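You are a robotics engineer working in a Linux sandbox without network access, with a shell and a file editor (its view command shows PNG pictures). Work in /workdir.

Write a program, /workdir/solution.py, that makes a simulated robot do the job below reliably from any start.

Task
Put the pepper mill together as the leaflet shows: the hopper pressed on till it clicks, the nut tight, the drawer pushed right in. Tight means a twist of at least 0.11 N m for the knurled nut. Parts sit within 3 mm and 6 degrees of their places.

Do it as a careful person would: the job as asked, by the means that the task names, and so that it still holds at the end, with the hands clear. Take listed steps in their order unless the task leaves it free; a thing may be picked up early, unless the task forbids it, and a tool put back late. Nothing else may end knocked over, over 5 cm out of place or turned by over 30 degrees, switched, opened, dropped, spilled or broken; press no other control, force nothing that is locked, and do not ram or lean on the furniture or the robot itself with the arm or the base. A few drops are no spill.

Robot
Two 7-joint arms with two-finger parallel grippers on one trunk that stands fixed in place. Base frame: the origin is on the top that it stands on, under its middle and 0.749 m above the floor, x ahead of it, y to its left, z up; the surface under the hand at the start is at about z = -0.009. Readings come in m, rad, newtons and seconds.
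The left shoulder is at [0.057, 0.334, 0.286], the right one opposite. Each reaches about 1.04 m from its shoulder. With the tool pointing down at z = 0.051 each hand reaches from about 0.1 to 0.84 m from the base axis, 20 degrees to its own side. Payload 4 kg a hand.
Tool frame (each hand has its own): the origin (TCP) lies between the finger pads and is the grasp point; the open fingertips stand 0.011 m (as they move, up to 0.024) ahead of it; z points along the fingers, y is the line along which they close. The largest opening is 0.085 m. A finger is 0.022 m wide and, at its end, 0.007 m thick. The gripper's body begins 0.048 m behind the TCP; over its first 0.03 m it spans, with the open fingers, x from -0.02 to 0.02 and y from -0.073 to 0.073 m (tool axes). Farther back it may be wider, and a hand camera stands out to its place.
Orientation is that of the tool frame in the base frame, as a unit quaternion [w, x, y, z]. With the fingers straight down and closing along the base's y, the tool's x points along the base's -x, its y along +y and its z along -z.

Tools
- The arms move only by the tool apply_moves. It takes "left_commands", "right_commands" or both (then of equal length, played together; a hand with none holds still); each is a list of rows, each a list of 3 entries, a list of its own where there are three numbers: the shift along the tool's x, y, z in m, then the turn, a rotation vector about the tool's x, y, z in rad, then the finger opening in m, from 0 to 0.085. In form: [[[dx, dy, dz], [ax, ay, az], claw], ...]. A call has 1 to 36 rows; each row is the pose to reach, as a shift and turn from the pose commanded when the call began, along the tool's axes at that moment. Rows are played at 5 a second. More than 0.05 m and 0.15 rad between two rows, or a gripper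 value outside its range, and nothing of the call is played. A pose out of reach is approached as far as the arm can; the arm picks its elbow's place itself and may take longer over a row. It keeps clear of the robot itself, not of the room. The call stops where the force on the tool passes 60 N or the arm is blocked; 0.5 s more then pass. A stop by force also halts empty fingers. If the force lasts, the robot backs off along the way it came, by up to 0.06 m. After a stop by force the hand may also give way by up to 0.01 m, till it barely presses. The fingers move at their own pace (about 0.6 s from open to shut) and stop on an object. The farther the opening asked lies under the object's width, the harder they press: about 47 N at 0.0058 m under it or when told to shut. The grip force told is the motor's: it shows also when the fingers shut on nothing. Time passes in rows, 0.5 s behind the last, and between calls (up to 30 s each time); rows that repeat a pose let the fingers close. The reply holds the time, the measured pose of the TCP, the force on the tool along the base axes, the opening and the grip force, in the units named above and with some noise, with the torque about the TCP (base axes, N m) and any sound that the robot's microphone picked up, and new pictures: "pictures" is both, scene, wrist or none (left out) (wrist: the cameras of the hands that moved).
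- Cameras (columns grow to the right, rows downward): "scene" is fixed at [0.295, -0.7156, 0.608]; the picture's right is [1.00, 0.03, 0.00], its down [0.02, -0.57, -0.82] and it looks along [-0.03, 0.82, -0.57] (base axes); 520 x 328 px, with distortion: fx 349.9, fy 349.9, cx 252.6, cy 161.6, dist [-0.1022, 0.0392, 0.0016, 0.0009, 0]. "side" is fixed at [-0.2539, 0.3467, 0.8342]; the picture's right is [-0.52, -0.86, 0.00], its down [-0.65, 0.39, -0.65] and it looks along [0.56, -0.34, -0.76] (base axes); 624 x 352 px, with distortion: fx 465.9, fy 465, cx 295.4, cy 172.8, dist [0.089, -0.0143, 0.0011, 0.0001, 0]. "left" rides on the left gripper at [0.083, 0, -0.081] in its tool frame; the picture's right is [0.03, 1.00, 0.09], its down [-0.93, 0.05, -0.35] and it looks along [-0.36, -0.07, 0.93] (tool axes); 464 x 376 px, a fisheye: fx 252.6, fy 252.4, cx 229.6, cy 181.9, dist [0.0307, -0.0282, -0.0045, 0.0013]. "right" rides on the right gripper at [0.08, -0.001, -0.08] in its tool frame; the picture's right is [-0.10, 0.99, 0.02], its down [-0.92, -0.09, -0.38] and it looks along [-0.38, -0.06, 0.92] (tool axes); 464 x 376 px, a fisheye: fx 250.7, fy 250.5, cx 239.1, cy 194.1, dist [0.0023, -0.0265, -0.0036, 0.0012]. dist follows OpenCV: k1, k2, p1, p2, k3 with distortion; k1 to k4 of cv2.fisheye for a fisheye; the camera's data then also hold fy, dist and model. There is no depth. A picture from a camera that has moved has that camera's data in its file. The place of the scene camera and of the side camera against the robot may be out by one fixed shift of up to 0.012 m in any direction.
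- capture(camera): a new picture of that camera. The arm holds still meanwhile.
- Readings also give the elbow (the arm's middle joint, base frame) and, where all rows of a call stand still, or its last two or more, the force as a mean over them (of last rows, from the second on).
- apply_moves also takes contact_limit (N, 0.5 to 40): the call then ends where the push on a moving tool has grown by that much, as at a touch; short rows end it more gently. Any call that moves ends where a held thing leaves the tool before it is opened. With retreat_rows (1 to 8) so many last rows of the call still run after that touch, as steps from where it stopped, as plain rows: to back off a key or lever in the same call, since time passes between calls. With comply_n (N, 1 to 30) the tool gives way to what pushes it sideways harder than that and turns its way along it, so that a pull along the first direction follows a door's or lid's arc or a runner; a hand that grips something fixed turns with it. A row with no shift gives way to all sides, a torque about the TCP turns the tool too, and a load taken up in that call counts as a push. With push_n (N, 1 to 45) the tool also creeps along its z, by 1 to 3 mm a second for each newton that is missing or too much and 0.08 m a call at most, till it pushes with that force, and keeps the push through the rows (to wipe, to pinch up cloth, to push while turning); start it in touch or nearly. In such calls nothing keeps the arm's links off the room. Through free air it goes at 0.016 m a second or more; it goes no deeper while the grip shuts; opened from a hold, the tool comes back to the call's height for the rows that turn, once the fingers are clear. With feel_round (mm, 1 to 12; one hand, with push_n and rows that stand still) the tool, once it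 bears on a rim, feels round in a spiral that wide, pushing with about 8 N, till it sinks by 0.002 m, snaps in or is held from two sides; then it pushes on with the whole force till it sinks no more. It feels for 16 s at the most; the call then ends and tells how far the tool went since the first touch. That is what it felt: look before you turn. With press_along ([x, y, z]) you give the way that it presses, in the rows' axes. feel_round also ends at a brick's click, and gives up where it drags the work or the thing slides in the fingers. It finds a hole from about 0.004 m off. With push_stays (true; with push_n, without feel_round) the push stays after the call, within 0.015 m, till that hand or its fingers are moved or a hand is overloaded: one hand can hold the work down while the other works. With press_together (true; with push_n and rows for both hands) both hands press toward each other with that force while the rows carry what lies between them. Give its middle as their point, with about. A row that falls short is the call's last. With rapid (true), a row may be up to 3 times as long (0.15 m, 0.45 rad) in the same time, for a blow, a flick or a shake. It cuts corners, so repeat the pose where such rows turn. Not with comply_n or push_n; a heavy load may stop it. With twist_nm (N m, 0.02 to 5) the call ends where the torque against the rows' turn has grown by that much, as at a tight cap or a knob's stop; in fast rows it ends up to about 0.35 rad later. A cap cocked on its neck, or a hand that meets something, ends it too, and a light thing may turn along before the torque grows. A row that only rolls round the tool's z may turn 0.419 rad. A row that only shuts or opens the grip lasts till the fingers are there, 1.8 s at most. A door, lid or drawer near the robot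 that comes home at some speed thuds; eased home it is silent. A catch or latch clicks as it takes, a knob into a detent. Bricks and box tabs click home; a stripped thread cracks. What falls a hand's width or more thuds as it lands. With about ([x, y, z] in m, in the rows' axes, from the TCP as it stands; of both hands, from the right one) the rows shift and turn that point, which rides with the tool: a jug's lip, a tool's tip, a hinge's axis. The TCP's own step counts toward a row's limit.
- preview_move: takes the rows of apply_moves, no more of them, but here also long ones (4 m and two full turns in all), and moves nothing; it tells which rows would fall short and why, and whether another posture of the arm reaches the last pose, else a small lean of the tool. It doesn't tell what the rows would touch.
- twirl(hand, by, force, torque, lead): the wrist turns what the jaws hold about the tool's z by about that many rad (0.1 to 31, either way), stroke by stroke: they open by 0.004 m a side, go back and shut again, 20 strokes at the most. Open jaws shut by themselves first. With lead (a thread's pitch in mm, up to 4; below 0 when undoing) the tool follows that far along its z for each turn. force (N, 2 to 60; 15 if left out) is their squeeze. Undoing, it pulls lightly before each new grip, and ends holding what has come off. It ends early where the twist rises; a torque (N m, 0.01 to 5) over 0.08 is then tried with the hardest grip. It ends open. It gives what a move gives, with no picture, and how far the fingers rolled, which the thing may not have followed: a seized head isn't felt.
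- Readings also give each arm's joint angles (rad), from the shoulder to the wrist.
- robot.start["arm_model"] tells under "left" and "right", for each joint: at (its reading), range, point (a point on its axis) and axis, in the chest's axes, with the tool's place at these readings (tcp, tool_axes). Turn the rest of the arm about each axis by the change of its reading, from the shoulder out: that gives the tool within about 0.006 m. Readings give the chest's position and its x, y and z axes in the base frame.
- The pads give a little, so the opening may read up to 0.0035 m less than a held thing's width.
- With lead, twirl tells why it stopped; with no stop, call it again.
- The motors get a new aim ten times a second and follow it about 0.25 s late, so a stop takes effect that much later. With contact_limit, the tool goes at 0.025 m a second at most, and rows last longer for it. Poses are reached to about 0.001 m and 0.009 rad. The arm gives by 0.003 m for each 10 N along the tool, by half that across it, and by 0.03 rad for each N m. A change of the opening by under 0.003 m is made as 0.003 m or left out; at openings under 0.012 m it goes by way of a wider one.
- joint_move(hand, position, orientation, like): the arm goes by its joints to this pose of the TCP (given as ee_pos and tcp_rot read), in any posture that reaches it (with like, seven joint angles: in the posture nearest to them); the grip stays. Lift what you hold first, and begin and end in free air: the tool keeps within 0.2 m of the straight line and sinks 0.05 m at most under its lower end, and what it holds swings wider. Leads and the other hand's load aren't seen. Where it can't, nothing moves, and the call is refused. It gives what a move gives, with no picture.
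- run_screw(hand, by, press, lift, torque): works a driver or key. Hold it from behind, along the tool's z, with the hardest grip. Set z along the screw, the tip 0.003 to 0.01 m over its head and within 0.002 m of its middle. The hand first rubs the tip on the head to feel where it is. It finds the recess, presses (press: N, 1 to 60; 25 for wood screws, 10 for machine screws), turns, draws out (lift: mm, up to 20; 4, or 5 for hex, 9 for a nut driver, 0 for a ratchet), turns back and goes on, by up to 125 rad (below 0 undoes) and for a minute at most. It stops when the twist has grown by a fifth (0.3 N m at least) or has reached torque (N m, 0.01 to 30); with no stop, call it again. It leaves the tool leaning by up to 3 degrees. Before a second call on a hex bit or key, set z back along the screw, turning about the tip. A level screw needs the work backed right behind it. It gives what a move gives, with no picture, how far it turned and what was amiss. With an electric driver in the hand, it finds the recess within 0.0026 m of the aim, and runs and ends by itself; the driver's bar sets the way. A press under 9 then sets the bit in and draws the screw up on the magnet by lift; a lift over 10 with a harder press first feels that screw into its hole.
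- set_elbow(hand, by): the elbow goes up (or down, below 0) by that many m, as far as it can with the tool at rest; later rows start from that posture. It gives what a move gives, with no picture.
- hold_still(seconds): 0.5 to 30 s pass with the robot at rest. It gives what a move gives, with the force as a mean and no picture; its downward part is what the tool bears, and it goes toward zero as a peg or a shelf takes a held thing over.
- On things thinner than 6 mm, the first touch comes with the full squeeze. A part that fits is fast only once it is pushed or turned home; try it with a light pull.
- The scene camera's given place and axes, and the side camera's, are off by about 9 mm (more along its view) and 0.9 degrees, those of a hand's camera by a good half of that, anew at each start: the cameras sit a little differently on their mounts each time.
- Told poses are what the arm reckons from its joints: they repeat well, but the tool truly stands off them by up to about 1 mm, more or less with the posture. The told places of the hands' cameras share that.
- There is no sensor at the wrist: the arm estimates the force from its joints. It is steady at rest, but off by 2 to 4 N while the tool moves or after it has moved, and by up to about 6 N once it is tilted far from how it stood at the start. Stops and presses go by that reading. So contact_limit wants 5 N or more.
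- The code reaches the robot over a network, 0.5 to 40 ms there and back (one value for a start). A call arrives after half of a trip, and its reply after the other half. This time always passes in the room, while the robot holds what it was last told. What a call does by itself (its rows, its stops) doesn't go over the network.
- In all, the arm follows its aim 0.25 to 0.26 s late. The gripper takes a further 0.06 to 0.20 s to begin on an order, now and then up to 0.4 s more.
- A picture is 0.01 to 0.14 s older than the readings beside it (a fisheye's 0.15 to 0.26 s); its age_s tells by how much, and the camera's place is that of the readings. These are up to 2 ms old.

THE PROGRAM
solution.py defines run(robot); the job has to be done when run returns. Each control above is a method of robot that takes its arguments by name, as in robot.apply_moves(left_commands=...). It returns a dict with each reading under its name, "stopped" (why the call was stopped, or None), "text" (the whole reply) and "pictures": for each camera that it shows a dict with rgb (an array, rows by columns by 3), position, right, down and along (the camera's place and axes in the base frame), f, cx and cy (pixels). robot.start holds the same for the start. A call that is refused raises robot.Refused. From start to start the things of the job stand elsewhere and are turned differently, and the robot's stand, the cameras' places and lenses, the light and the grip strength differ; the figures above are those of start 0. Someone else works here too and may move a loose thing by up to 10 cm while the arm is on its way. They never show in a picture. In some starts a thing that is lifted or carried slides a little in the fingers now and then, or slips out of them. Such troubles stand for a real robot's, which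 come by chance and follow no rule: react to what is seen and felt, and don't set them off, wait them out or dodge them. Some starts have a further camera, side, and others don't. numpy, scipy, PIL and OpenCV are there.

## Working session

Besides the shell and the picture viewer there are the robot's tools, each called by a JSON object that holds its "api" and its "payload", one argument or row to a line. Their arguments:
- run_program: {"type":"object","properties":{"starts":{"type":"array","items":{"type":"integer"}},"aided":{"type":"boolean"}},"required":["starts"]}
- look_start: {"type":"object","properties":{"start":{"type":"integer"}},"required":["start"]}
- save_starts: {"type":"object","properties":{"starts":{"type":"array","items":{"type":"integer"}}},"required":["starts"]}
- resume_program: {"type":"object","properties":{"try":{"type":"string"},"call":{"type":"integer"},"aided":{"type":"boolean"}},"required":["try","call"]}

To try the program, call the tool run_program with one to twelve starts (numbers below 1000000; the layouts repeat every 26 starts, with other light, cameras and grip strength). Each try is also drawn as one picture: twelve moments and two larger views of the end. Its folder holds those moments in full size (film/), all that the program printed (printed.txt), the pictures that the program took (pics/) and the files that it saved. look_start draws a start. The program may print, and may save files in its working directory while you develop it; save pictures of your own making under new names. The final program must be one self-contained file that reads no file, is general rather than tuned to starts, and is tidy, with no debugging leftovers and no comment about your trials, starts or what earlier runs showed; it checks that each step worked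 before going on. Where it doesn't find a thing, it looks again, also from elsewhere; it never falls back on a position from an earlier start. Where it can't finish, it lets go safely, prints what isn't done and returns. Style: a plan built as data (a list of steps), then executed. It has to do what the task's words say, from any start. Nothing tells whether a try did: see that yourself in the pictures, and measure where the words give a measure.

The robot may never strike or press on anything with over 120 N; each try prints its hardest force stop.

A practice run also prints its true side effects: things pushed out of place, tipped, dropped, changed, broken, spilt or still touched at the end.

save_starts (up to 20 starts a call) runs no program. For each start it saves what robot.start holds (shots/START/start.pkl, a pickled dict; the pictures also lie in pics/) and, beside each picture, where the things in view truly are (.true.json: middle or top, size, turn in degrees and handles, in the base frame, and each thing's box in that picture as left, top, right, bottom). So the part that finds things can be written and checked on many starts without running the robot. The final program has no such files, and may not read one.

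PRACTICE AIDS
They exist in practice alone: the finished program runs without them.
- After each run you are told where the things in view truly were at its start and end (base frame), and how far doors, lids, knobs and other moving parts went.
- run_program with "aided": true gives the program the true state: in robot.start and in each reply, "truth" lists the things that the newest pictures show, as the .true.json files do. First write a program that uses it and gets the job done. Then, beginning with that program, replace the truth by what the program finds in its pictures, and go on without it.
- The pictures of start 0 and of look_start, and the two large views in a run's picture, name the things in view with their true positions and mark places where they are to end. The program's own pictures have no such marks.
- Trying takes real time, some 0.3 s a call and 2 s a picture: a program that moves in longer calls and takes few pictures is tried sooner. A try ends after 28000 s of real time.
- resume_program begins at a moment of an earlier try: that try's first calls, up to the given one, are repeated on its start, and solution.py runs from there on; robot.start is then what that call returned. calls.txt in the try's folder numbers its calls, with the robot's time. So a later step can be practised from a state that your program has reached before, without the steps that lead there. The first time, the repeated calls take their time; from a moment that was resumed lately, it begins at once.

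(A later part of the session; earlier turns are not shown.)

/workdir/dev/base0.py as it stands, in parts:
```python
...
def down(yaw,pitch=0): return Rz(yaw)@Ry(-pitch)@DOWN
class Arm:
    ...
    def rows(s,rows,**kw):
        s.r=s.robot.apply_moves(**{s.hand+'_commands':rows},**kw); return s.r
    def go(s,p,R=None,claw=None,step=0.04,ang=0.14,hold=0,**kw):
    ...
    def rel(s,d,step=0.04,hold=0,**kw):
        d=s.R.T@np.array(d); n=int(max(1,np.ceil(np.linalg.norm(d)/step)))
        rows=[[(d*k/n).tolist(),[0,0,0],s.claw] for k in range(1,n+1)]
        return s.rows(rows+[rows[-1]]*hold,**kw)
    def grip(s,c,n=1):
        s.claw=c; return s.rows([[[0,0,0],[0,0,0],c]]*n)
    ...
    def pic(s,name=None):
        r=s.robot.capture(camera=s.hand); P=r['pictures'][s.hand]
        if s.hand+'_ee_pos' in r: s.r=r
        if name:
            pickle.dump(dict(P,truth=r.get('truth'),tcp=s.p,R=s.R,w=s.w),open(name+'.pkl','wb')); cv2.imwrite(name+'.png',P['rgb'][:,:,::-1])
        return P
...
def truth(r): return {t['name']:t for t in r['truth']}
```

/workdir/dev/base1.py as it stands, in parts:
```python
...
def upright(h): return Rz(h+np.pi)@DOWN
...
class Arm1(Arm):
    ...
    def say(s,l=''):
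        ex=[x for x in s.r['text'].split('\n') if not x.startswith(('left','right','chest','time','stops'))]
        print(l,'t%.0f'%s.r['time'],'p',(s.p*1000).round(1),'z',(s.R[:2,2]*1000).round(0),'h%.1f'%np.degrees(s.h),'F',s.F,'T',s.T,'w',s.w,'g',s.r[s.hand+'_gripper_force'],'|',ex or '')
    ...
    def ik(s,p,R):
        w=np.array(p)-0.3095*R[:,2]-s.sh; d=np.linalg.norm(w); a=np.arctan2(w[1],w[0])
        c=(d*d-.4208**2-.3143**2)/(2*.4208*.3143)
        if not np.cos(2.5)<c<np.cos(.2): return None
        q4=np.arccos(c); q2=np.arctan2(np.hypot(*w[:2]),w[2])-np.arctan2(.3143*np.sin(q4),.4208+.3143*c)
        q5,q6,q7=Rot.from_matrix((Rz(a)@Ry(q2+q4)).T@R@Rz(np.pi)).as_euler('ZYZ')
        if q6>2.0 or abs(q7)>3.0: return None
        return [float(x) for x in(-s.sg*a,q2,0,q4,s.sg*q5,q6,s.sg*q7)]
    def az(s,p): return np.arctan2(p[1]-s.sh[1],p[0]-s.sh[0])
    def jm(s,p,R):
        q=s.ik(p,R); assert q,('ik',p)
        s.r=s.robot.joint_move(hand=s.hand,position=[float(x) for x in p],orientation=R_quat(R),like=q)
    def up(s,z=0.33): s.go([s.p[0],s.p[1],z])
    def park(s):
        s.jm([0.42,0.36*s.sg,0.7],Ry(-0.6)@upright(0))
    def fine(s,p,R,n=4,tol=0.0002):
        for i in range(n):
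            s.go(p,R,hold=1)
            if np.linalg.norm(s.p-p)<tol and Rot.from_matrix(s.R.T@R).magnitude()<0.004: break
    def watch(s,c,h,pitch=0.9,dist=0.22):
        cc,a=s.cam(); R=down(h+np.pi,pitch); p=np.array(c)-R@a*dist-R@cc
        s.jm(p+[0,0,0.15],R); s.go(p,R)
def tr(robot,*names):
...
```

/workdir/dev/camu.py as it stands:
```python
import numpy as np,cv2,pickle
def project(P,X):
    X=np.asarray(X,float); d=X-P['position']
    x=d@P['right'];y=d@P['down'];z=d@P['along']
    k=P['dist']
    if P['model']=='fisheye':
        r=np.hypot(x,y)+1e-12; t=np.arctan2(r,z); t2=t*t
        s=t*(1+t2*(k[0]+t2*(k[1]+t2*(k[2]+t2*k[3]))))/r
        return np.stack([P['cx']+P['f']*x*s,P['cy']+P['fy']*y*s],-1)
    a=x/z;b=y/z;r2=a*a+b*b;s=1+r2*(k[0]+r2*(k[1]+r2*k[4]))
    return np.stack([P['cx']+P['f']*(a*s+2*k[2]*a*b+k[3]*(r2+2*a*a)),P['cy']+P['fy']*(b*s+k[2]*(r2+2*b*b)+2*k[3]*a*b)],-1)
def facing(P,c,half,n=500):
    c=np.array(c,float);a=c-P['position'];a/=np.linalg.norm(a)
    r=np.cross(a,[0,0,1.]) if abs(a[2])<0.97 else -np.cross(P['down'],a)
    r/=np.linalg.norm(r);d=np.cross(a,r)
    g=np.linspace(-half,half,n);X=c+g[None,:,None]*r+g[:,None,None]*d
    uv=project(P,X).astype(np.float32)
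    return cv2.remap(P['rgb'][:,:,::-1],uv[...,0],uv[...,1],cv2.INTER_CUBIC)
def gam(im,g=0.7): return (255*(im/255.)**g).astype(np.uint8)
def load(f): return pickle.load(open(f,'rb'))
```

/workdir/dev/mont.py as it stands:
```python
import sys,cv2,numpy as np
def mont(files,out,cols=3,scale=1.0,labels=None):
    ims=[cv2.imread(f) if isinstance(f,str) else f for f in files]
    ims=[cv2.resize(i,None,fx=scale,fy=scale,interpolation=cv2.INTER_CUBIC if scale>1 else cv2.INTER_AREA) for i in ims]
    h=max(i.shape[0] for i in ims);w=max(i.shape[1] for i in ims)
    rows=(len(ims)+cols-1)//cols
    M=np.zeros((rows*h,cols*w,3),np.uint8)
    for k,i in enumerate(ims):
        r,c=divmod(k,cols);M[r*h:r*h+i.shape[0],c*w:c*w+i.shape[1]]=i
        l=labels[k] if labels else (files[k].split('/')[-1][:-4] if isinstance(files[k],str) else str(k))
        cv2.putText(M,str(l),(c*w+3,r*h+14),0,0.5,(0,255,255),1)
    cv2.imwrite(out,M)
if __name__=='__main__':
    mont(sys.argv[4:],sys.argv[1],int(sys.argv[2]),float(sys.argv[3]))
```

{"api": "resume_program", "payload": {
  "try": "007_start9",
  "call": 103,
  "aided": true
}}

```text
start 9: the program ran to its end; ended at 197 s after 46 calls; force stops 0; side effects: mill crank is still touched; picture: runs/008_start9/film.png
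truly, at the start (base frame, m): pepper mill case middle [0.347, -0.052, 0.034], turned 20.0 degrees; grinder spindle middle [0.524, -0.046, 0.046], turned -134.0 degrees; burr ring middle [0.216, -0.021, 0.004], turned 103.0 degrees; hopper lid middle [0.465, -0.232, -0.001], turned -54.0 degrees; crank middle [0.362, -0.203, 0.01], turned 66.0 degrees; pepper drawer middle [0.241, -0.109, 0.012], turned 117.0 degrees; brass hopper middle [0.117, -0.15, 0.01], turned -109.0 degrees; knurled nut middle [0.248, 0.028, 0.003], turned -104.0 degrees; pepper mill leaflet middle [0.431, 0.21, 0.135], turned -6.0 degrees; spindle block middle [0.524, -0.046, 0.004], turned -11.0 degrees; brass finial middle [0.612, -0.048, 0.004], turned 52.0 degrees; brass finial middle [0.646, -0.081, 0.004], turned 17.0 degrees; pillar candle middle [0.723, 0.038, 0.024], turned 23.0 degrees; brass finial middle [0.698, -0.054, 0.004], turned -1.0 degrees; wide pane middle [0.77, -0.049, 0.056], turned 92.0 degrees
truly, at the end (base frame, m): pepper mill case middle [0.348, -0.052, 0.034], turned 20.0 degrees; grinder spindle middle [0.348, -0.051, 0.09], turned -160.0 degrees; burr ring middle [0.348, -0.051, 0.074], turned 71.0 degrees; hopper lid middle [0.348, -0.052, 0.113], turned -55.0 degrees; crank middle [0.374, -0.041, 0.135], turned 21.0 degrees; pepper drawer middle [0.241, -0.109, 0.012], turned 117.0 degrees; brass hopper middle [0.348, -0.052, 0.091], turned -149.0 degrees; knurled nut middle [0.248, 0.028, 0.003], turned -104.0 degrees; spindle block middle [0.524, -0.046, 0.004], turned -11.0 degrees; pepper mill leaflet middle [0.431, 0.21, 0.135], turned -6.0 degrees; brass finial middle [0.612, -0.048, 0.004], turned 52.0 degrees; brass finial middle [0.646,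 -0.081, 0.004], turned 17.0 degrees; brass finial middle [0.698, -0.054, 0.004], turned -1.0 degrees; brass finial middle [0.715, -0.1, 0.004], turned 2.0 degrees; pillar candle middle [0.723, 0.038, 0.024], turned 23.0 degrees; wide pane middle [0.77, -0.049, 0.056], turned 92.0 degrees
   TRUE pepper mill case [0.348, -0.052, 0.034] 20.0 0 [-0.006, 0.074]
   TRUE hopper lid [0.465, -0.232, -0.001] -54.0 0 [-0.006, 0.005]
   TRUE crank [0.362, -0.203, 0.01] 66.0 0 [-0.006, 0.027]
   TRUE knurled nut [0.248, 0.028, 0.003] -104.0 0 [-0.006, 0.011]
at t149 p [ 464.8 -232.    17.7] z [-1. -2.] h-70.0 F [ 0.3  0.6 -2.3] T [0.05 0.09 0.06] w 0.0709 g 0.1 | 
grip t150 p [ 464.9 -232.    18.2] z [-1. -2.] h-70.0 F [ 0.3  0.7 -1.4] T [0.01 0.04 0.03] w 0.0547 g 41.4 | 
   TRUE hopper lid [0.466, -0.232, -0.001] -55.0 0 [-0.006, 0.005]
ins t162 p [348.3 -51.8 131.5] z [-1. -2.] h-70.0 F [1.3 0.1 1.6] T [0.1  0.05 0.09] w 0.0547 g 41.7 | ["stopped in row 21 (right hand): the force on the tool changed by as much as was asked; the commanded pose now lies on the row's line, as far along as the tool got"]
   TRUE grinder spindle [0.348, -0.051, 0.09] -160.0 0 [0.043, 0.138]
   TRUE pepper mill case [0.348, -0.052, 0.034] 20.0 0 [-0.006, 0.074]
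   TRUE hopper lid [0.349, -0.051, 0.113] -55.0 0 [0.107, 0.119]
open t163 p [348.3 -51.8 131.5] z [-1. -2.] h-70.0 F [1.  0.1 1.5] T [0.09 0.09 0.09] w 0.0699 g 0.0 | 
   TRUE grinder spindle [0.348, -0.051, 0.09] -160.0 0 [0.043, 0.138]
   TRUE pepper mill case [0.348, -0.052, 0.034] 20.0 0 [-0.006, 0.074]
   TRUE hopper lid [0.349, -0.051, 0.113] -55.0 0 [0.107, 0.118]
at t171 p [ 351.4 -228.7   17.8] z [-6.  6.] h-114.0 F [-0.3 -0.1  0.5] T [ 0.11 -0.04  0.12] w 0.0348 g 0.2 | 
grip t172 p [ 351.4 -228.7   17.9] z [-4.  7.] h-114.0 F [ 1.2  0.6 -0.5] T [0.07 0.15 0.08] w 0.0199 g 41.8 | 
   TRUE crank [0.363, -0.203, 0.01] 67.0 0 [-0.006, 0.027]
   TRUE grinder spindle [0.348, -0.051, 0.09] -160.0 0 [0.043, 0.138]
   TRUE pepper mill case [0.348, -0.052, 0.034] 20.0 0 [-0.006, 0.074]
   TRUE crank [0.374, -0.041, 0.161] 21.0 1 [0.144, 0.178]
ins t197 p [347.7 -51.1 142.2] z [ 5. -3.] h-160.3 F [1.3 1.  0. ] T [-0.14  0.07  0.04] w 0.0199 g 42.2 | ["stopped in row 16 (right hand): the force on the tool changed by as much as was asked; the commanded pose now lies on the row's line, as far along as the tool got"]
   TRUE grinder spindle [0.348, -0.051, 0.09] -160.0 1 [0.043, 0.138]
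   TRUE pepper mill case [0.348, -0.052, 0.034] 20.0 0 [-0.006, 0.074]
   TRUE crank [0.374, -0.041, 0.135] 21.0 1 [0.118, 0.152]
```

```bash
cd /workdir/runs; python3 - <<'E'
import sys;sys.path.insert(0,'/workdir/dev')
from camu import *
from mont import mont
ims=[gam(cv2.imread(f+'.png')) for f in['006_start9/a1','006_start9/a2','007_start9/b0','007_start9/b2','007_start9/b3','008_start9/c4']]
ims+=[gam(facing(load(f'008_start9/c{k}.pkl'),[0.348,-0.051,0.125],0.055,464))[44:420] for k in (0,5,6)]
mont(ims,'/tmp/a.png',3,1)
E
```

```text
(no output)
```

View /tmp/a.png

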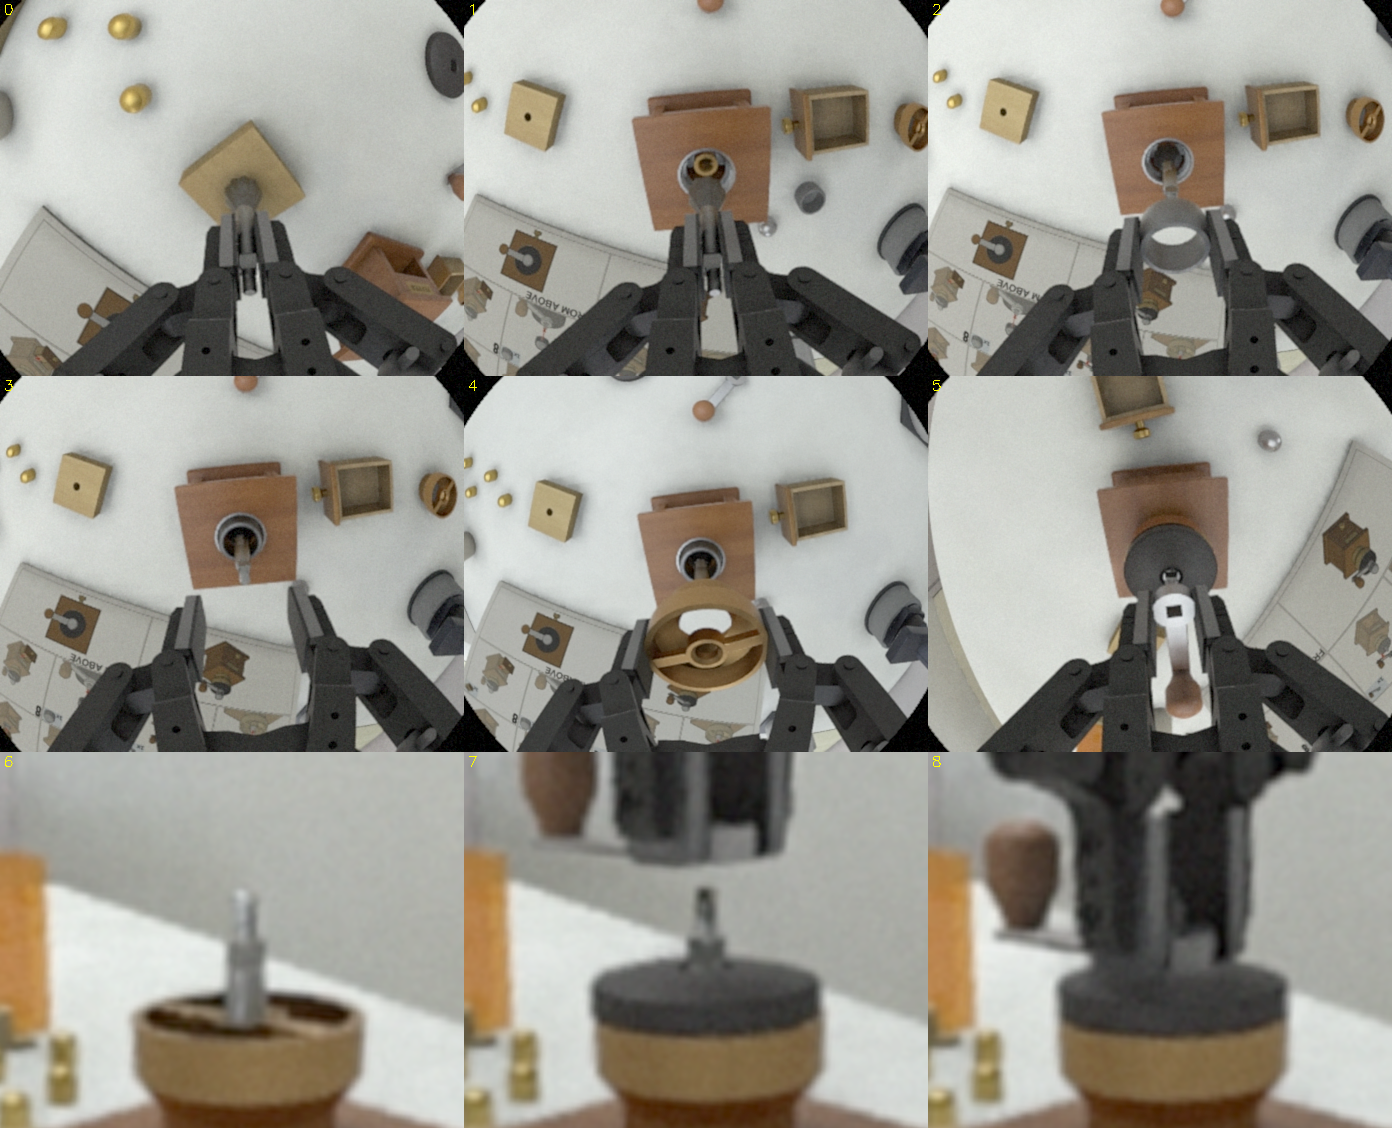

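```bash
cd /workdir; cat > dev/e6.py <<'E'
def run(robot):
    A=Arm1(robot,'right');B=Arm1(robot,'left')
    A.grip(0.03); A.up(0.22); B.pic('d0')
    T=tr(robot,'case','crank','nut')
    ca=np.array(T['grinder spindle']['centre']); z0,zt=T['pepper mill case']['foot_top_z']
    pb,Rb=B.p,B.R; B.up(0.4); B.park()
    def pick(H,n,h,z,op,cl=0,off=(0,0)):
        c=np.array(T[n]['centre'][:2])+off;R=upright(h); H.jm([c[0],c[1],0.22],R); H.grip(op); H.fine([c[0],c[1],z0+z+0.03],R,2); H.pic('n0'); H.fine([c[0],c[1],z0+z],R,2); H.say('at')
        H.grip(cl); H.say('grip'); tr(robot,n); H.up(0.2)
    pick(A,'knurled nut',np.radians(-100),0.026,0.04)
    R=upright(np.radians(110)); A.jm([ca[0],ca[1],0.22],R)
    R=upright(np.radians(20)); A.go([ca[0],ca[1],0.22],R)
    B.watch([ca[0],ca[1],zt+0.045],np.radians(160),1.0,0.26)
    A.fine([ca[0],ca[1],0.168],R); A.pic('d1');B.pic('d2'); tr(robot,'grinder','nut','crank')
    A.rel([0,0,-0.04],step=0.002,contact_limit=7); A.say('ins'); tr(robot,'grinder','nut','crank'); B.pic('d3')
    for i in range(8):
        A.r=robot.twirl(hand='right',by=8,force=20,torque=0.16,lead=1.0); A.say('twirl'); tr(robot,'case','nut','crank'); B.pic(f'd{4+i}')
        if 'rose' in A.r['text'] or 'tight' in A.r['text']: break
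E
cat dev/base0.py dev/base1.py dev/e6.py > solution.py
```

```text
(no output)
```

{"api": "resume_program", "payload": {
  "try": "008_start9",
  "call": 149,
  "aided": true
}}

```text
start 9: the program ran to its end; ended at 568 s after 54 calls; force stops 0; side effects: the hand isn't clear of mill spindle; picture: runs/009_start9/film.png
truly, at the start (base frame, m): pepper mill case middle [0.347, -0.052, 0.034], turned 20.0 degrees; grinder spindle middle [0.524, -0.046, 0.046], turned -134.0 degrees; burr ring middle [0.216, -0.021, 0.004], turned 103.0 degrees; hopper lid middle [0.465, -0.232, -0.001], turned -54.0 degrees; crank middle [0.362, -0.203, 0.01], turned 66.0 degrees; pepper drawer middle [0.241, -0.109, 0.012], turned 117.0 degrees; brass hopper middle [0.117, -0.15, 0.01], turned -109.0 degrees; knurled nut middle [0.248, 0.028, 0.003], turned -104.0 degrees; pepper mill leaflet middle [0.431, 0.21, 0.135], turned -6.0 degrees; spindle block middle [0.524, -0.046, 0.004], turned -11.0 degrees; brass finial middle [0.612, -0.048, 0.004], turned 52.0 degrees; brass finial middle [0.646, -0.081, 0.004], turned 17.0 degrees; pillar candle middle [0.723, 0.038, 0.024], turned 23.0 degrees; brass finial middle [0.698, -0.054, 0.004], turned -1.0 degrees; wide pane middle [0.77, -0.049, 0.056], turned 92.0 degrees
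truly, at the end (base frame, m): pepper mill case middle [0.344, -0.054, 0.034], turned 15.0 degrees; grinder spindle middle [0.344, -0.054, 0.09], turned -36.0 degrees; burr ring middle [0.344, -0.054, 0.074], turned 66.0 degrees; hopper lid middle [0.344, -0.054, 0.113], turned -61.0 degrees; crank middle [0.319, -0.037, 0.132], turned 146.0 degrees; pepper drawer middle [0.241, -0.109, 0.012], turned 117.0 degrees; brass hopper middle [0.344, -0.054, 0.091], turned -154.0 degrees; knurled nut middle [0.345, -0.054, 0.139], turned -57.0 degrees; spindle block middle [0.524, -0.046, 0.004], turned -11.0 degrees; pepper mill leaflet middle [0.431, 0.21, 0.135], turned -6.0 degrees; brass finial middle [0.612, -0.048, 0.004], turned 52.0 degrees; brass finial middle [0.646, -0.081, 0.004], turned 17.0 degrees; brass finial middle [0.698, -0.054, 0.004], turned -1.0 degrees; brass finial middle [0.715, -0.1, 0.004], turned 2.0 degrees; pillar candle middle [0.723, 0.038, 0.024], turned 23.0 degrees; wide pane middle [0.77, -0.049, 0.056], turned 92.0 degrees
 [0.133, 0.151]
   TRUE crank [0.37, -0.074, 0.131] -47.0 12 [0.107, 0.156]
twirl t335 p [347.5 -51.9 160.8] z [-8. -2.] h2.7 F [ 0.6 -0.4 -0.5] T [0.2  0.05 0.03] w 0.0325 g 0.0 | ['fingers rolled: 7.994', 'strokes: 4']
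   TRUE pepper mill case [0.348, -0.052, 0.034] 19.0 0 [-0.006, 0.074]
   TRUE knurled nut [0.347, -0.053, 0.142] 179.0 0 [0.133, 0.151]
   TRUE crank [0.343, -0.083, 0.131] -98.0 12 [0.107, 0.156]
twirl t370 p [347.1 -52.1 160.6] z [-10.   2.] h-95.1 F [ 1.3 -0.7 -1.8] T [0.2  0.19 0.06] w 0.0325 g 0.0 | ['fingers rolled: 7.994', 'strokes: 4']
   TRUE pepper mill case [0.348, -0.052, 0.034] 19.0 0 [-0.006, 0.074]
   TRUE knurled nut [0.347, -0.052, 0.142] 81.0 1 [0.133, 0.151]
   TRUE crank [0.317, -0.046, 0.131] 168.0 12 [0.107, 0.156]
twirl t413 p [347.4 -53.2 160.7] z [-28.   3.] h-13.4 F [0.5 0.5 0.2] T [-0.03 -0.02 -0.01] w 0.0325 g 0.1 | ['fingers rolled: 7.994', 'strokes: 4']
   TRUE pepper mill case [0.347, -0.052, 0.034] 19.0 0 [-0.006, 0.074]
   TRUE knurled nut [0.347, -0.053, 0.141] -17.0 0 [0.133, 0.15]
   TRUE crank [0.322, -0.035, 0.131] 144.0 11 [0.107, 0.156]
twirl t447 p [346.8 -53.3 160.3] z [-28.  10.] h-112.1 F [ 1.1 -0.9 -0.8] T [ 0.27  0.05 -0.07] w 0.0325 g 0.0 | ['fingers rolled: 7.994', 'strokes: 4']
   TRUE pepper mill case [0.345, -0.053, 0.034] 19.0 0 [-0.006, 0.074]
   TRUE knurled nut [0.345, -0.054, 0.141] -116.0 0 [0.132, 0.15]
   TRUE crank [0.315, -0.062, 0.132] -164.0 11 [0.107, 0.156]
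twirl t490 p [345.8 -54.9 159. ] z [-32.  19.] h-30.5 F [1.5 1.4 0.5] T [-0.1   0.15  0.1 ] w 0.0325 g 0.1 | ['fingers rolled: 7.994', 'strokes: 4']
   TRUE pepper mill case [0.344, -0.055, 0.034] 18.0 0 [-0.006, 0.074]
   TRUE knurled nut [0.346, -0.054, 0.141] 145.0 1 [0.131, 0.15]
   TRUE crank [0.351, -0.085, 0.132] -80.0 12 [0.107, 0.156]
twirl t525 p [344.4 -56.  158.5] z [-29.  24.] h-128.7 F [ 1.   0.3 -0.4] T [0.13 0.08 0.02] w 0.0325 g 0.0 | ['fingers rolled: 7.994', 'strokes: 4']
   TRUE pepper mill case [0.344, -0.055, 0.034] 17.0 0 [-0.006, 0.074]
   TRUE knurled nut [0.344, -0.054, 0.14] 46.0 0 [0.131, 0.149]
   TRUE crank [0.349, -0.024, 0.131] 79.0 12 [0.107, 0.156]
twirl t568 p [344.8 -54.9 158.6] z [-27.  29.] h-46.8 F [ 1.8  0.2 -0.7] T [0.01 0.23 0.16] w 0.0319 g 0.0 | ['fingers rolled: 7.994', 'strokes: 4']
   TRUE pepper mill case [0.344, -0.054, 0.034] 15.0 0 [-0.006, 0.074]
   TRUE knurled nut [0.345, -0.054, 0.139] -57.0 1 [0.13, 0.148]
   TRUE crank [0.319, -0.037, 0.132] 146.0 10 [0.109, 0.155]
```

```bash
cd /workdir; head -16 runs/009_start9/printed.txt | cut -c1-170; grep -n -B8 -m1 twirl runs/009_start9/calls.txt; cat > dev/e7.py <<'E'
def run(robot):
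    A=Arm1(robot,'right');B=Arm1(robot,'left')
    T=tr(robot,'case','crank','nut')
    ca=np.array(T['grinder spindle']['centre']); z0,zt=T['pepper mill case']['foot_top_z']
    B.up(0.45)
    A.go(A.p,upright(np.radians(20+110)));A.say('turned')
    T=tr(robot,'case','crank','nut')
    y=np.radians(T['crank']['yaw']); u=np.array([np.cos(y),np.sin(y),0])
    k=np.array([ca[0],ca[1],zt+0.055])+0.06*u
    for dh in (0,0.3,0.6,0.9,1.2):
        R=down(y+dh+np.pi,1.15); p=k-0.012*R[:,2]
        if B.ik(p,R) and B.ik(p-0.06*R[:,2]+[0,0,0.15],R): break
    print(dh)
    B.jm(p-0.06*R[:,2]+[0,0,0.15],R); B.grip(0.05); B.go(p-0.06*R[:,2],R); B.say('near'); B.pic('e0'); B.go(p,R,step=0.01); B.say('fork'); B.grip(0.027); B.pic('e1')
    for i in range(3):
        A.r=robot.twirl(hand='right',by=31,force=20,torque=0.16,lead=1.0); A.say('twirl'); tr(robot,'nut','crank'); B.pic(f'e{2+i}')
        if A.r['fingers rolled']<30: break
    print({k:v for k,v in A.r.items() if not k.startswith(('left','right','chest','text'))})
E
cat dev/base0.py dev/base1.py dev/e7.py > solution.py
```

```text
   TRUE pepper mill case [0.348, -0.052, 0.034] 20.0 0 [-0.006, 0.074]
   TRUE crank [0.378, -0.04, 0.131] 21.0 13 [0.106, 0.156]
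   TRUE knurled nut [0.248, 0.028, 0.003] -104.0 0 [-0.006, 0.011]
at t229 p [248.2  28.5  19.7] z [0. 0.] h-100.2 F [ 0.4 -0.1 -0.5] T [0.07 0.01 0.11] w 0.0401 g 0.1 | 
grip t230 p [248.2  28.5  20.8] z [0. 0.] h-100.2 F [ 1.4 -0.6 -1. ] T [0.12 0.17 0.02] w 0.0217 g 42.0 | 
   TRUE knurled nut [0.249, 0.028, 0.003] -104.0 0 [-0.006, 0.012]
   TRUE grinder spindle [0.348, -0.051, 0.09] -159.0 1 [0.043, 0.138]
   TRUE knurled nut [0.349, -0.05, 0.15] 16.0 0 [0.142, 0.159]
   TRUE crank [0.378, -0.04, 0.131] 21.0 13 [0.106, 0.156]
ins t258 p [347.3 -50.7 159.8] z [ 1. -6.] h19.5 F [ 2.6  0.1 -0.2] T [0.01 0.36 0.09] w 0.0213 g 42.2 | ["stopped in row 8 (right hand): the force on the tool changed by
   TRUE grinder spindle [0.349, -0.05, 0.09] -159.0 0 [0.043, 0.138]
   TRUE knurled nut [0.349, -0.05, 0.142] 16.0 0 [0.133, 0.151]
   TRUE crank [0.378, -0.039, 0.131] 21.0 13 [0.107, 0.156]
twirl t292 p [346.9 -51.3 160.2] z [-5.  4.] h-78.6 F [ 0.2  1.5 -1.3] T [-0.16  0.01  0.  ] w 0.0325 g 0.0 | ['fingers rolled: 7.994', 'strokes: 4']
   TRUE pepper mill case [0.348, -0.051, 0.034] 19.0 0 [-0.006, 0.074]
   TRUE knurled nut [0.349, -0.052, 0.142] -82.0 1 [0.133, 0.151]
172-172 255.3 s apply_moves
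173-173 256.2 s apply_moves
174-174 256.3 s capture
175-175 256.3 s capture
176-176 256.3 s capture
177-177 258.4 s apply_moves
178-178 258.4 s capture
179-179 258.4 s capture
180:180 292.1 s twirl
```

```bash
cd /workdir; sed -i "s/    A.go(A.p,upright(np.radians(20+110)));A.say('turned')/    A.fine([ca[0],ca[1],A.p[2]],upright(A.h));A.say('level')/" dev/e7.py; cat dev/base0.py dev/base1.py dev/e7.py > solution.py
```

```text
(no output)
```

{"api": "resume_program", "payload": {
  "try": "009_start9",
  "call": 203,
  "aided": true
}}

```text
start 9: the program ran to its end; ended at 644 s after 17 calls; force stops 0; side effects: the hand isn't clear of mill lid; picture: runs/010_start9/film.png
truly, at the start (base frame, m): pepper mill case middle [0.347, -0.052, 0.034], turned 20.0 degrees; grinder spindle middle [0.524, -0.046, 0.046], turned -134.0 degrees; burr ring middle [0.216, -0.021, 0.004], turned 103.0 degrees; hopper lid middle [0.465, -0.232, -0.001], turned -54.0 degrees; crank middle [0.362, -0.203, 0.01], turned 66.0 degrees; pepper drawer middle [0.241, -0.109, 0.012], turned 117.0 degrees; brass hopper middle [0.117, -0.15, 0.01], turned -109.0 degrees; knurled nut middle [0.248, 0.028, 0.003], turned -104.0 degrees; pepper mill leaflet middle [0.431, 0.21, 0.135], turned -6.0 degrees; spindle block middle [0.524, -0.046, 0.004], turned -11.0 degrees; brass finial middle [0.612, -0.048, 0.004], turned 52.0 degrees; brass finial middle [0.646, -0.081, 0.004], turned 17.0 degrees; pillar candle middle [0.723, 0.038, 0.024], turned 23.0 degrees; brass finial middle [0.698, -0.054, 0.004], turned -1.0 degrees; wide pane middle [0.77, -0.049, 0.056], turned 92.0 degrees
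truly, at the end (base frame, m): pepper mill case middle [0.344, -0.054, 0.034], turned 15.0 degrees; hopper lid middle [0.344, -0.054, 0.113], turned -61.0 degrees; crank middle [0.32, -0.037, 0.134], turned 143.0 degrees; pepper drawer middle [0.241, -0.109, 0.012], turned 117.0 degrees; brass hopper middle [0.344, -0.054, 0.091], turned -154.0 degrees; knurled nut middle [0.343, -0.055, 0.137], turned -153.0 degrees; spindle block middle [0.524, -0.046, 0.004], turned -11.0 degrees; pepper mill leaflet middle [0.431, 0.21, 0.135], turned -6.0 degrees; brass finial middle [0.612, -0.048, 0.004], turned 52.0 degrees; brass finial middle [0.646, -0.081, 0.004], turned 17.0 degrees; brass finial middle [0.698, -0.054, 0.004], turned -1.0 degrees; brass finial middle [0.715, -0.1, 0.004], turned 2.0 degrees; pillar candle middle [0.723, 0.038, 0.024], turned 23.0 degrees; wide pane middle [0.77, -0.049, 0.056], turned 92.0 degrees
F [ 2.1  0.  -2.7] T [0.12 0.28 0.1 ] w 0.0325 g 0.0 | ['fingers rolled: 14.312', 'strokes: 6']
   TRUE knurled nut [0.343, -0.055, 0.137] -153.0 0 [0.128, 0.146]
   TRUE crank [0.32, -0.037, 0.134] 143.0 5 [0.114, 0.153]
{'stopped': None, 'time': 643.9, 'fingers rolled': 14.312, 'strokes': 6, 'truth': [{'name': 'pepper mill case', 'centre': [0.344, -0.054, 0.034], 'size': [0.094, 0.094, 0.08], 'yaw': 15.0, 'tilt': 0, 'foot_top_z': [-0.006, 0.074]}, {'name': 'grinder spindle', 'centre': [0.344, -0.055, 0.09], 'size': [0.023, 0.023, 0.095], 'yaw': -41.0, 'tilt': 0, 'foot_top_z': [0.043, 0.138]}, {'name': 'hopper lid', 'centre': [0.344, -0.054, 0.113], 'size': [0.057, 0.057, 0.011], 'yaw': -61.0, 'tilt': 0, 'foot_top_z': [0.107, 0.118]}, {'name': 'crank', 'centre': [0.32, -0.037, 0.134], 'size': [0.078, 0.022, 0.033], 'yaw': 143.0, 'tilt': 5, 'foot_top_z':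 [0.114, 0.153]}, {'name': 'pepper drawer', 'centre': [0.241, -0.109, 0.012], 'size': [0.063, 0.09, 0.036], 'yaw': 117.0, 'tilt': 0, 'foot_top_z': [-0.006, 0.03]}, {'name': 'brass hopper', 'centre': [0.344, -0.054, 0.091], 'size': [0.057, 0.057, 0.033], 'yaw': -154.0, 'tilt': 0, 'foot_top_z': [0.074, 0.107]}, {'name': 'knurled nut', 'centre': [0.343, -0.055, 0.137], 'size': [0.022, 0.022, 0.018], 'yaw': -153.0, 'tilt': 0, 'foot_top_z': [0.128, 0.146]}, {'name': 'spindle block', 'centre': [0.524, -0.046, 0.004], 'size': [0.059, 0.059, 0.02], 'yaw': -11.0, 'tilt': 0, 'foot_top_z': [-0.006, 0.014]}, {'name': 'pepper mill leaflet', 'centre': [0.431, 0.21, 0.135], 'size': [0.447, 0.205, 0.282], 'yaw': -6.0, 'tilt': 0, 'foot_top_z': [-0.006, 0.276]}, {'name': 'brass finial', 'centre': [0.612, -0.048, 0.004], 'size': [0.017, 0.017, 0.02], 'yaw': 52.0, 'tilt': 0, 'foot_top_z': [-0.006, 0.014]}, {'name': 'brass finial', 'centre': [0.646, -0.081, 0.004], 'size': [0.017, 0.017, 0.02], 'yaw': 17.0, 'tilt': 0, 'foot_top_z': [-0.006, 0.014]}, {'name': 'brass finial', 'centre': [0.698, -0.054, 0.004], 'size': [0.017, 0.017, 0.02], 'yaw': -1.0, 'tilt': 0, 'foot_top_z': [-0.006, 0.014]}, {'name': 'brass finial', 'centre': [0.715, -0.1, 0.004], 'size': [0.017, 0.017, 0.02], 'yaw': 2.0, 'tilt': 0, 'foot_top_z': [-0.006, 0.014]}, {'name': 'pillar candle', 'centre': [0.723, 0.038, 0.024], 'size': [0.045, 0.045, 0.061], 'yaw': 23.0, 'tilt': 0, 'foot_top_z': [-0.006, 0.054]}, {'name': 'wide pane', 'centre': [0.77, -0.049, 0.056], 'size': [0.117, 0.003, 0.112], 'yaw': 92.0, 'tilt': 0, 'foot_top_z': [0.0, 0.111]}], 'pictures': {}}
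```

```bash
cd /workdir; grep -v "^{" runs/010_start9/printed.txt | cut -c1-200 | tail -8; cat > dev/e8.py <<'E'
def run(robot):
    A=Arm1(robot,'right');B=Arm1(robot,'left')
    print(robot.start['text'].split('\n')[-6:])
    A.fine(A.p,upright(A.az(A.p)+1.6))
    A.grip(0); A.say('grip')
    def turn(a,n=3):
        A.rows([[[0,0,0],[0,0,a],0]]*n); print('%.1f:%.2f'%(np.degrees(A.h),A.T[2]),A.r.get('heard',''),end=' ')
    for i in range(14): turn(-0.06)
    print();tr(robot,'nut','crank')
    for i in range(40): turn(0.06)
    print();tr(robot,'nut','crank'); A.say();B.pic('e5')
E
cat dev/base0.py dev/base1.py dev/e8.py > solution.py
```

```text
   TRUE crank [0.319, -0.037, 0.132] 146.0 10 [0.109, 0.155]
   TRUE knurled nut [0.345, -0.054, 0.139] -57.0 1 [0.13, 0.148]
0.3
near t581 p [232.1  -0.2 158.3] z [ 877. -262.] h162.7 F [-0.3 -1.9  0.1] T [ 0.2  -0.42  0.29] w 0.0503 g 0.0 | 
fork t583 p [283.  -17.8 133.6] z [ 872. -266.] h163.6 F [-3.1 -2.6  0.2] T [ 0.03 -0.57  0.39] w 0.0503 g 0.0 | 
twirl t644 p [342.6 -54.9 156.7] z [ 7. -4.] h-147.6 F [ 2.1  0.  -2.7] T [0.12 0.28 0.1 ] w 0.0325 g 0.0 | ['fingers rolled: 14.312', 'strokes: 6']
   TRUE knurled nut [0.343, -0.055, 0.137] -153.0 0 [0.128, 0.146]
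   TRUE crank [0.32, -0.037, 0.134] 143.0 5 [0.114, 0.153]
```

{"api": "resume_program", "payload": {
  "try": "010_start9",
  "call": 220,
  "aided": true
}}

```text
start 9: the program ran to its end; ended at 699 s after 62 calls; force stops 0; side effects: mill nut is still touched; picture: runs/011_start9/film.png
truly, at the start (base frame, m): pepper mill case middle [0.347, -0.052, 0.034], turned 20.0 degrees; grinder spindle middle [0.524, -0.046, 0.046], turned -134.0 degrees; burr ring middle [0.216, -0.021, 0.004], turned 103.0 degrees; hopper lid middle [0.465, -0.232, -0.001], turned -54.0 degrees; crank middle [0.362, -0.203, 0.01], turned 66.0 degrees; pepper drawer middle [0.241, -0.109, 0.012], turned 117.0 degrees; brass hopper middle [0.117, -0.15, 0.01], turned -109.0 degrees; knurled nut middle [0.248, 0.028, 0.003], turned -104.0 degrees; pepper mill leaflet middle [0.431, 0.21, 0.135], turned -6.0 degrees; spindle block middle [0.524, -0.046, 0.004], turned -11.0 degrees; brass finial middle [0.612, -0.048, 0.004], turned 52.0 degrees; brass finial middle [0.646, -0.081, 0.004], turned 17.0 degrees; pillar candle middle [0.723, 0.038, 0.024], turned 23.0 degrees; brass finial middle [0.698, -0.054, 0.004], turned -1.0 degrees; wide pane middle [0.77, -0.049, 0.056], turned 92.0 degrees
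truly, at the end (base frame, m): pepper mill case middle [0.344, -0.054, 0.034], turned 15.0 degrees; hopper lid middle [0.344, -0.054, 0.113], turned -61.0 degrees; crank middle [0.32, -0.037, 0.134], turned 142.0 degrees; pepper drawer middle [0.241, -0.109, 0.012], turned 117.0 degrees; brass hopper middle [0.344, -0.054, 0.091], turned -154.0 degrees; knurled nut middle [0.343, -0.055, 0.137], turned -152.0 degrees; spindle block middle [0.524, -0.046, 0.004], turned -11.0 degrees; pepper mill leaflet middle [0.431, 0.21, 0.135], turned -6.0 degrees; brass finial middle [0.612, -0.048, 0.004], turned 52.0 degrees; brass finial middle [0.646, -0.081, 0.004], turned 17.0 degrees; brass finial middle [0.698, -0.054, 0.004], turned -1.0 degrees; brass finial middle [0.715, -0.1, 0.004], turned 2.0 degrees; pillar candle middle [0.723, 0.038, 0.024], turned 23.0 degrees; wide pane middle [0.77, -0.049, 0.056], turned 92.0 degrees
['taken']
grip t649 p [342.2 -55.  156.6] z [ 0. -2.] h-169.9 F [ 0.2 -0.5 -0.9] T [ 0.18 -0.06  0.07] w 0.0203 g 41.6 | 
-166.3:0.04  -163.0:0.03  -159.4:0.00  -156.2:-0.03  -152.7:-0.03  -149.1:0.06  -146.0:-0.01  -142.3:0.06  -139.0:0.10  -135.4:0.07  -132.0:0.08  -128.7:0.05  -125.2:0.12  -121.7:0.09  
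   TRUE knurled nut [0.343, -0.054, 0.137] -105.0 0 [0.128, 0.146]
   TRUE crank [0.318, -0.039, 0.134] 150.0 5 [0.113, 0.154]
-125.2:0.06  -128.4:0.17  -131.8:0.00  -135.3:-0.01  -139.0:0.07  -142.5:0.14  -145.4:0.16  -149.0:0.07  -152.7:0.08  -156.1:0.06  -159.3:0.11  -163.0:0.12  -166.4:0.13  -169.7:0.06  -169.7:0.05  -169.7:0.05  -169.7:0.04  -169.7:0.06  -169.7:0.05  -169.7:0.03  -169.7:0.03  -169.7:0.03  -169.7:0.03  -169.7:0.04  -169.7:0.04  -169.7:0.05  -169.7:0.03  -169.7:0.03  -169.7:0.04  -169.7:0.03  -169.7:0.04  -169.7:0.03  -169.7:0.03  -169.7:0.02  -169.7:0.03  -169.7:0.03  -169.7:0.04  -169.7:0.03  -169.7:0.03  -169.7:0.04  
   TRUE knurled nut [0.343, -0.055, 0.137] -152.0 0 [0.128, 0.146]
   TRUE crank [0.32, -0.037, 0.134] 142.0 5 [0.114, 0.153]
 t699 p [342.2 -54.9 156.6] z [ 2. -4.] h-169.7 F [ 0.9  1.8 -2.9] T [-0.14  0.15  0.04] w 0.0203 g 42.0 |
```

```bash
cd /workdir; cat > dev/e9.py <<'E'
def run(robot):
    A=Arm1(robot,'right');B=Arm1(robot,'left')
    p=np.array([0.3425,-0.0552,0.1566])
    def turn(a,n=3):
        A.rows([[[0,0,a/6.283*0.001],[0,0,a],0]]*n); print('%.2f/%.1f'%(A.T[2],np.dot(A.r['left_contact_force'],[0.6,0.8,0])),A.r.get('heard',''),A.r['stopped'] or '',end='')
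    hi=0
    for k in range(8):
        A.grip(0.033)
        p[2]=A.p[2]
        A.go(p,upright(0)); A.fine(p,upright(np.radians(100)),2)
        A.grip(0)
        for i in range(19):
            turn(0.2); hi+=A.T[2]>0.3
        print();tr(robot,'nut','crank')
        if hi>8: break
    A.say();B.pic('e5')
E
cat dev/base0.py dev/base1.py dev/e9.py > solution.py
```

```text
(no output)
```

{"api": "resume_program", "payload": {
  "try": "010_start9",
  "call": 220,
  "aided": true
}}

```text
start 9: the program ran to its end; ended at 898 s after 201 calls; force stops 0; side effects: the hand isn't clear of mill lid; picture: runs/012_start9/film.png
truly, at the start (base frame, m): pepper mill case middle [0.347, -0.052, 0.034], turned 20.0 degrees; grinder spindle middle [0.524, -0.046, 0.046], turned -134.0 degrees; burr ring middle [0.216, -0.021, 0.004], turned 103.0 degrees; hopper lid middle [0.465, -0.232, -0.001], turned -54.0 degrees; crank middle [0.362, -0.203, 0.01], turned 66.0 degrees; pepper drawer middle [0.241, -0.109, 0.012], turned 117.0 degrees; brass hopper middle [0.117, -0.15, 0.01], turned -109.0 degrees; knurled nut middle [0.248, 0.028, 0.003], turned -104.0 degrees; pepper mill leaflet middle [0.431, 0.21, 0.135], turned -6.0 degrees; spindle block middle [0.524, -0.046, 0.004], turned -11.0 degrees; brass finial middle [0.612, -0.048, 0.004], turned 52.0 degrees; brass finial middle [0.646, -0.081, 0.004], turned 17.0 degrees; pillar candle middle [0.723, 0.038, 0.024], turned 23.0 degrees; brass finial middle [0.698, -0.054, 0.004], turned -1.0 degrees; wide pane middle [0.77, -0.049, 0.056], turned 92.0 degrees
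truly, at the end (base frame, m): pepper mill case middle [0.324, -0.089, 0.034], turned -14.0 degrees; hopper lid middle [0.324, -0.089, 0.113], turned -91.0 degrees; crank middle [0.317, -0.06, 0.134], turned 103.0 degrees; pepper drawer middle [0.228, -0.112, 0.012], turned 116.0 degrees; brass hopper middle [0.324, -0.089, 0.091], turned 177.0 degrees; knurled nut middle [0.324, -0.088, 0.137], turned -54.0 degrees; spindle block middle [0.524, -0.046, 0.004], turned -11.0 degrees; pepper mill leaflet middle [0.431, 0.21, 0.135], turned -6.0 degrees; brass finial middle [0.612, -0.048, 0.004], turned 52.0 degrees; brass finial middle [0.646, -0.081, 0.004], turned 17.0 degrees; brass finial middle [0.698, -0.054, 0.004], turned -1.0 degrees; brass finial middle [0.715, -0.1, 0.004], turned 2.0 degrees; pillar candle middle [0.723, 0.038, 0.024], turned 23.0 degrees; wide pane middle [0.77, -0.049, 0.056], turned 92.0 degrees
.58/4.0  0.31/1.5  0.28/2.7  0.11/-2.0  stopped in row 3 (right hand): the held thing left the tool; the commanded pose is now the measured one0.07/-1.9  0.01/-1.9  0.04/-2.2  0.10/-1.9  0.06/-1.8  0.14/-1.9  -0.01/-1.8  0.12/-1.8  0.04/-1.9  
   TRUE knurled nut [0.321, -0.05, 0.137] -7.0 1 [0.127, 0.146]
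   TRUE crank [0.299, -0.031, 0.134] 141.0 4 [0.115, 0.153]
0.02/-2.0  -0.01/-2.1  -0.03/-2.1  0.08/-2.0  0.02/-2.0  0.05/-2.1  0.09/-2.0  0.00/-2.0  0.01/-2.1  -0.10/-2.0  0.05/-2.1  0.07/-2.1  0.04/-2.2  -0.04/-2.1  -0.03/-2.2  0.03/-2.1  0.06/-2.1  0.02/-2.1  0.04/-2.1  
   TRUE knurled nut [0.316, -0.073, 0.137] -38.0 1 [0.128, 0.146]
   TRUE crank [0.306, -0.046, 0.134] 110.0 3 [0.115, 0.153]
0.08/-1.9  0.22/-1.8  0.16/-1.8  0.12/-1.9  0.00/-1.9  0.03/-1.9  0.02/-1.9  0.03/-1.8  0.06/-1.8  0.04/-1.8  0.02/-1.8  0.06/-1.8  -0.01/-1.8  0.03/-1.9  0.09/-1.9  0.00/-1.8  -0.04/-1.8  -0.07/-1.8  0.08/-1.8  
   TRUE knurled nut [0.323, -0.088, 0.137] -54.0 1 [0.128, 0.146]
   TRUE crank [0.317, -0.059, 0.134] 103.0 4 [0.115, 0.153]
0.11/-2.0  0.09/-2.1  0.12/-2.0  0.14/-2.1  0.05/-1.9  0.16/-2.0  -0.05/-2.1  0.08/-2.1  0.03/-2.1  0.01/-2.0  0.04/-1.9  -0.01/-1.9  0.16/-2.0  0.09/-1.9  0.08/-2.0  0.00/-2.1  0.03/-2.0  0.06/-2.1  0.06/-1.9  
   TRUE knurled nut [0.324, -0.088, 0.137] -54.0 1 [0.128, 0.146]
   TRUE crank [0.317, -0.059, 0.134] 103.0 4 [0.115, 0.153]
0.09/-2.3  0.09/-2.4  0.02/-2.3  0.04/-2.2  0.11/-2.3  0.02/-2.3  0.07/-2.3  0.04/-2.3  0.11/-2.3  -0.12/-2.4  0.02/-2.4  -0.03/-2.3  0.00/-2.3  0.03/-2.4  0.13/-2.3  0.02/-2.4  0.00/-2.4  0.04/-2.4  0.03/-2.4  
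   TRUE knurled nut [0.323, -0.088, 0.137] -53.0 1 [0.128, 0.146]
   TRUE crank [0.317, -0.059, 0.134] 103.0 4 [0.115, 0.153]
0.02/-2.7  0.07/-2.7  0.08/-2.7  0.10/-2.7  0.07/-2.7  -0.02/-2.7  0.10/-2.6  -0.02/-2.7  0.09/-2.7  0.09/-2.5  0.00/-2.7  0.04/-2.7  0.03/-2.7  0.04/-2.5  0.14/-2.7  0.09/-2.6  0.02/-2.6  0.09/-2.5  0.06/-2.6  
   TRUE knurled nut [0.323, -0.088, 0.137] -53.0 1 [0.128, 0.146]
   TRUE crank [0.317, -0.059, 0.134] 103.0 4 [0.115, 0.153]
0.09/-2.4  0.09/-2.4  0.05/-2.3  0.15/-2.3  0.01/-2.3  0.02/-2.4  0.16/-2.2  0.07/-2.4  0.04/-2.3  0.11/-2.3  0.05/-2.3  0.04/-2.3  0.06/-2.4  0.02/-2.3  0.06/-2.3  -0.06/-2.3  0.05/-2.4  0.06/-2.3  0.07/-2.3  
   TRUE knurled nut [0.324, -0.088, 0.137] -54.0 1 [0.128, 0.146]
   TRUE crank [0.317, -0.06, 0.134] 103.0 3 [0.115, 0.153]
 t898 p [343.6 -55.4 155.6] z [-6. -1.] h-117.8 F [ 1.8 -1.2 -1. ] T [0.24 0.14 0.07] w 0.0 g 33.5 |
```

```bash
cd /workdir; head -5 runs/012_start9/printed.txt | cut -c1-300
```

```text
0.08/-3.8  -0.05/-4.0  0.06/-3.8  0.13/-3.9  0.03/-3.9  0.02/-3.9  0.06/-4.1  0.08/-3.8  0.19/-4.0  0.08/-3.9  0.09/-3.9  0.09/-3.9  0.01/-3.8  0.07/-4.1  0.14/-4.0  0.01/-3.9  0.08/-4.1  0.11/-3.0  0.09/-3.8  
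   TRUE knurled nut [0.343, -0.055, 0.137] -10.0 1 [0.128, 0.146]
   TRUE crank [0.32, -0.037, 0.134] 142.0 3 [0.115, 0.153]
0.11/-0.4  0.61/3.8  0.61/3.9  0.44/1.7  0.34/0.4  0.47/3.3  0.58/4.0  0.31/1.5  0.28/2.7  0.11/-2.0  stopped in row 3 (right hand): the held thing left the tool; the commanded pose is now the measured one0.07/-1.9  0.01/-1.9  0.04/-2.2  0.10/-1.9  0.06/-1.8  0.14/-1.9  -0.01/-1.8  0.12/-1.8  0.04/-
   TRUE knurled nut [0.321, -0.05, 0.137] -7.0 1 [0.127, 0.146]
```

```bash
cd /workdir; cat > dev/e10.py <<'E'
def run(robot):
    A=Arm1(robot,'right');B=Arm1(robot,'left')
    def rel():
        T=truth(A.r); print('  nut-spindle',[(n[-5:],T[n]['yaw'],T[n]['centre']) for n in('knurled nut','grinder spindle','crank') if n in T])
    for tq in (0.16,0.16,0.25):
        A.fine([0.3425,-0.0552,A.p[2]],upright(np.radians(0)),2)
        A.r=robot.twirl(hand='right',by=10,force=15,torque=tq,lead=1.0); A.say('twirl'); rel()
    print({k:v for k,v in A.r.items() if not k.startswith(('left','right','chest','text','truth'))})
    A.up(0.25); B.grip(0.05); B.go(B.p-0.06*B.R[:,2]); B.up(0.3)
    T=tr(robot,'case','drawer')
    ca=np.array(T['pepper mill case']['centre']); z0,zt=T['pepper mill case']['foot_top_z']; ca[2]=z0
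    y=np.radians(T['pepper drawer']['yaw']-90); f=np.array([np.cos(y),np.sin(y),0]); d=np.array(T['pepper drawer']['centre']); d[2]=z0
    B.park()
    p=d+0.028*f+[0,0,0.028]; R=upright(y)
    A.go(p+[0,0,0.22],R,claw=0.085); A.fine(p+[0,0,0.05],R,2); A.pic('f0'); A.fine(p,R,2); A.grip(0); A.say('grip'); A.pic('f1'); A.up(0.22); tr(robot,'drawer')
    y=np.radians(T['pepper mill case']['yaw']-90); f=np.array([np.cos(y),np.sin(y),0]); R=upright(y)
    p=ca+0.125*f+[0,0,0.028+0.008]
    A.go([p[0],p[1],0.22],R); A.fine(p,R,2); A.pic('f2'); tr(robot,'drawer','case')
    B.watch(ca+0.05*f+[0,0,0.03],np.radians(190),0.9,0.22); B.pic('f3')
    A.rel(-0.058*f,step=0.002,contact_limit=6); A.say('in'); tr(robot,'drawer','case'); A.pic('f4'); B.pic('f5')
E
cat dev/base0.py dev/base1.py dev/e10.py > solution.py
```

```text
(no output)
```

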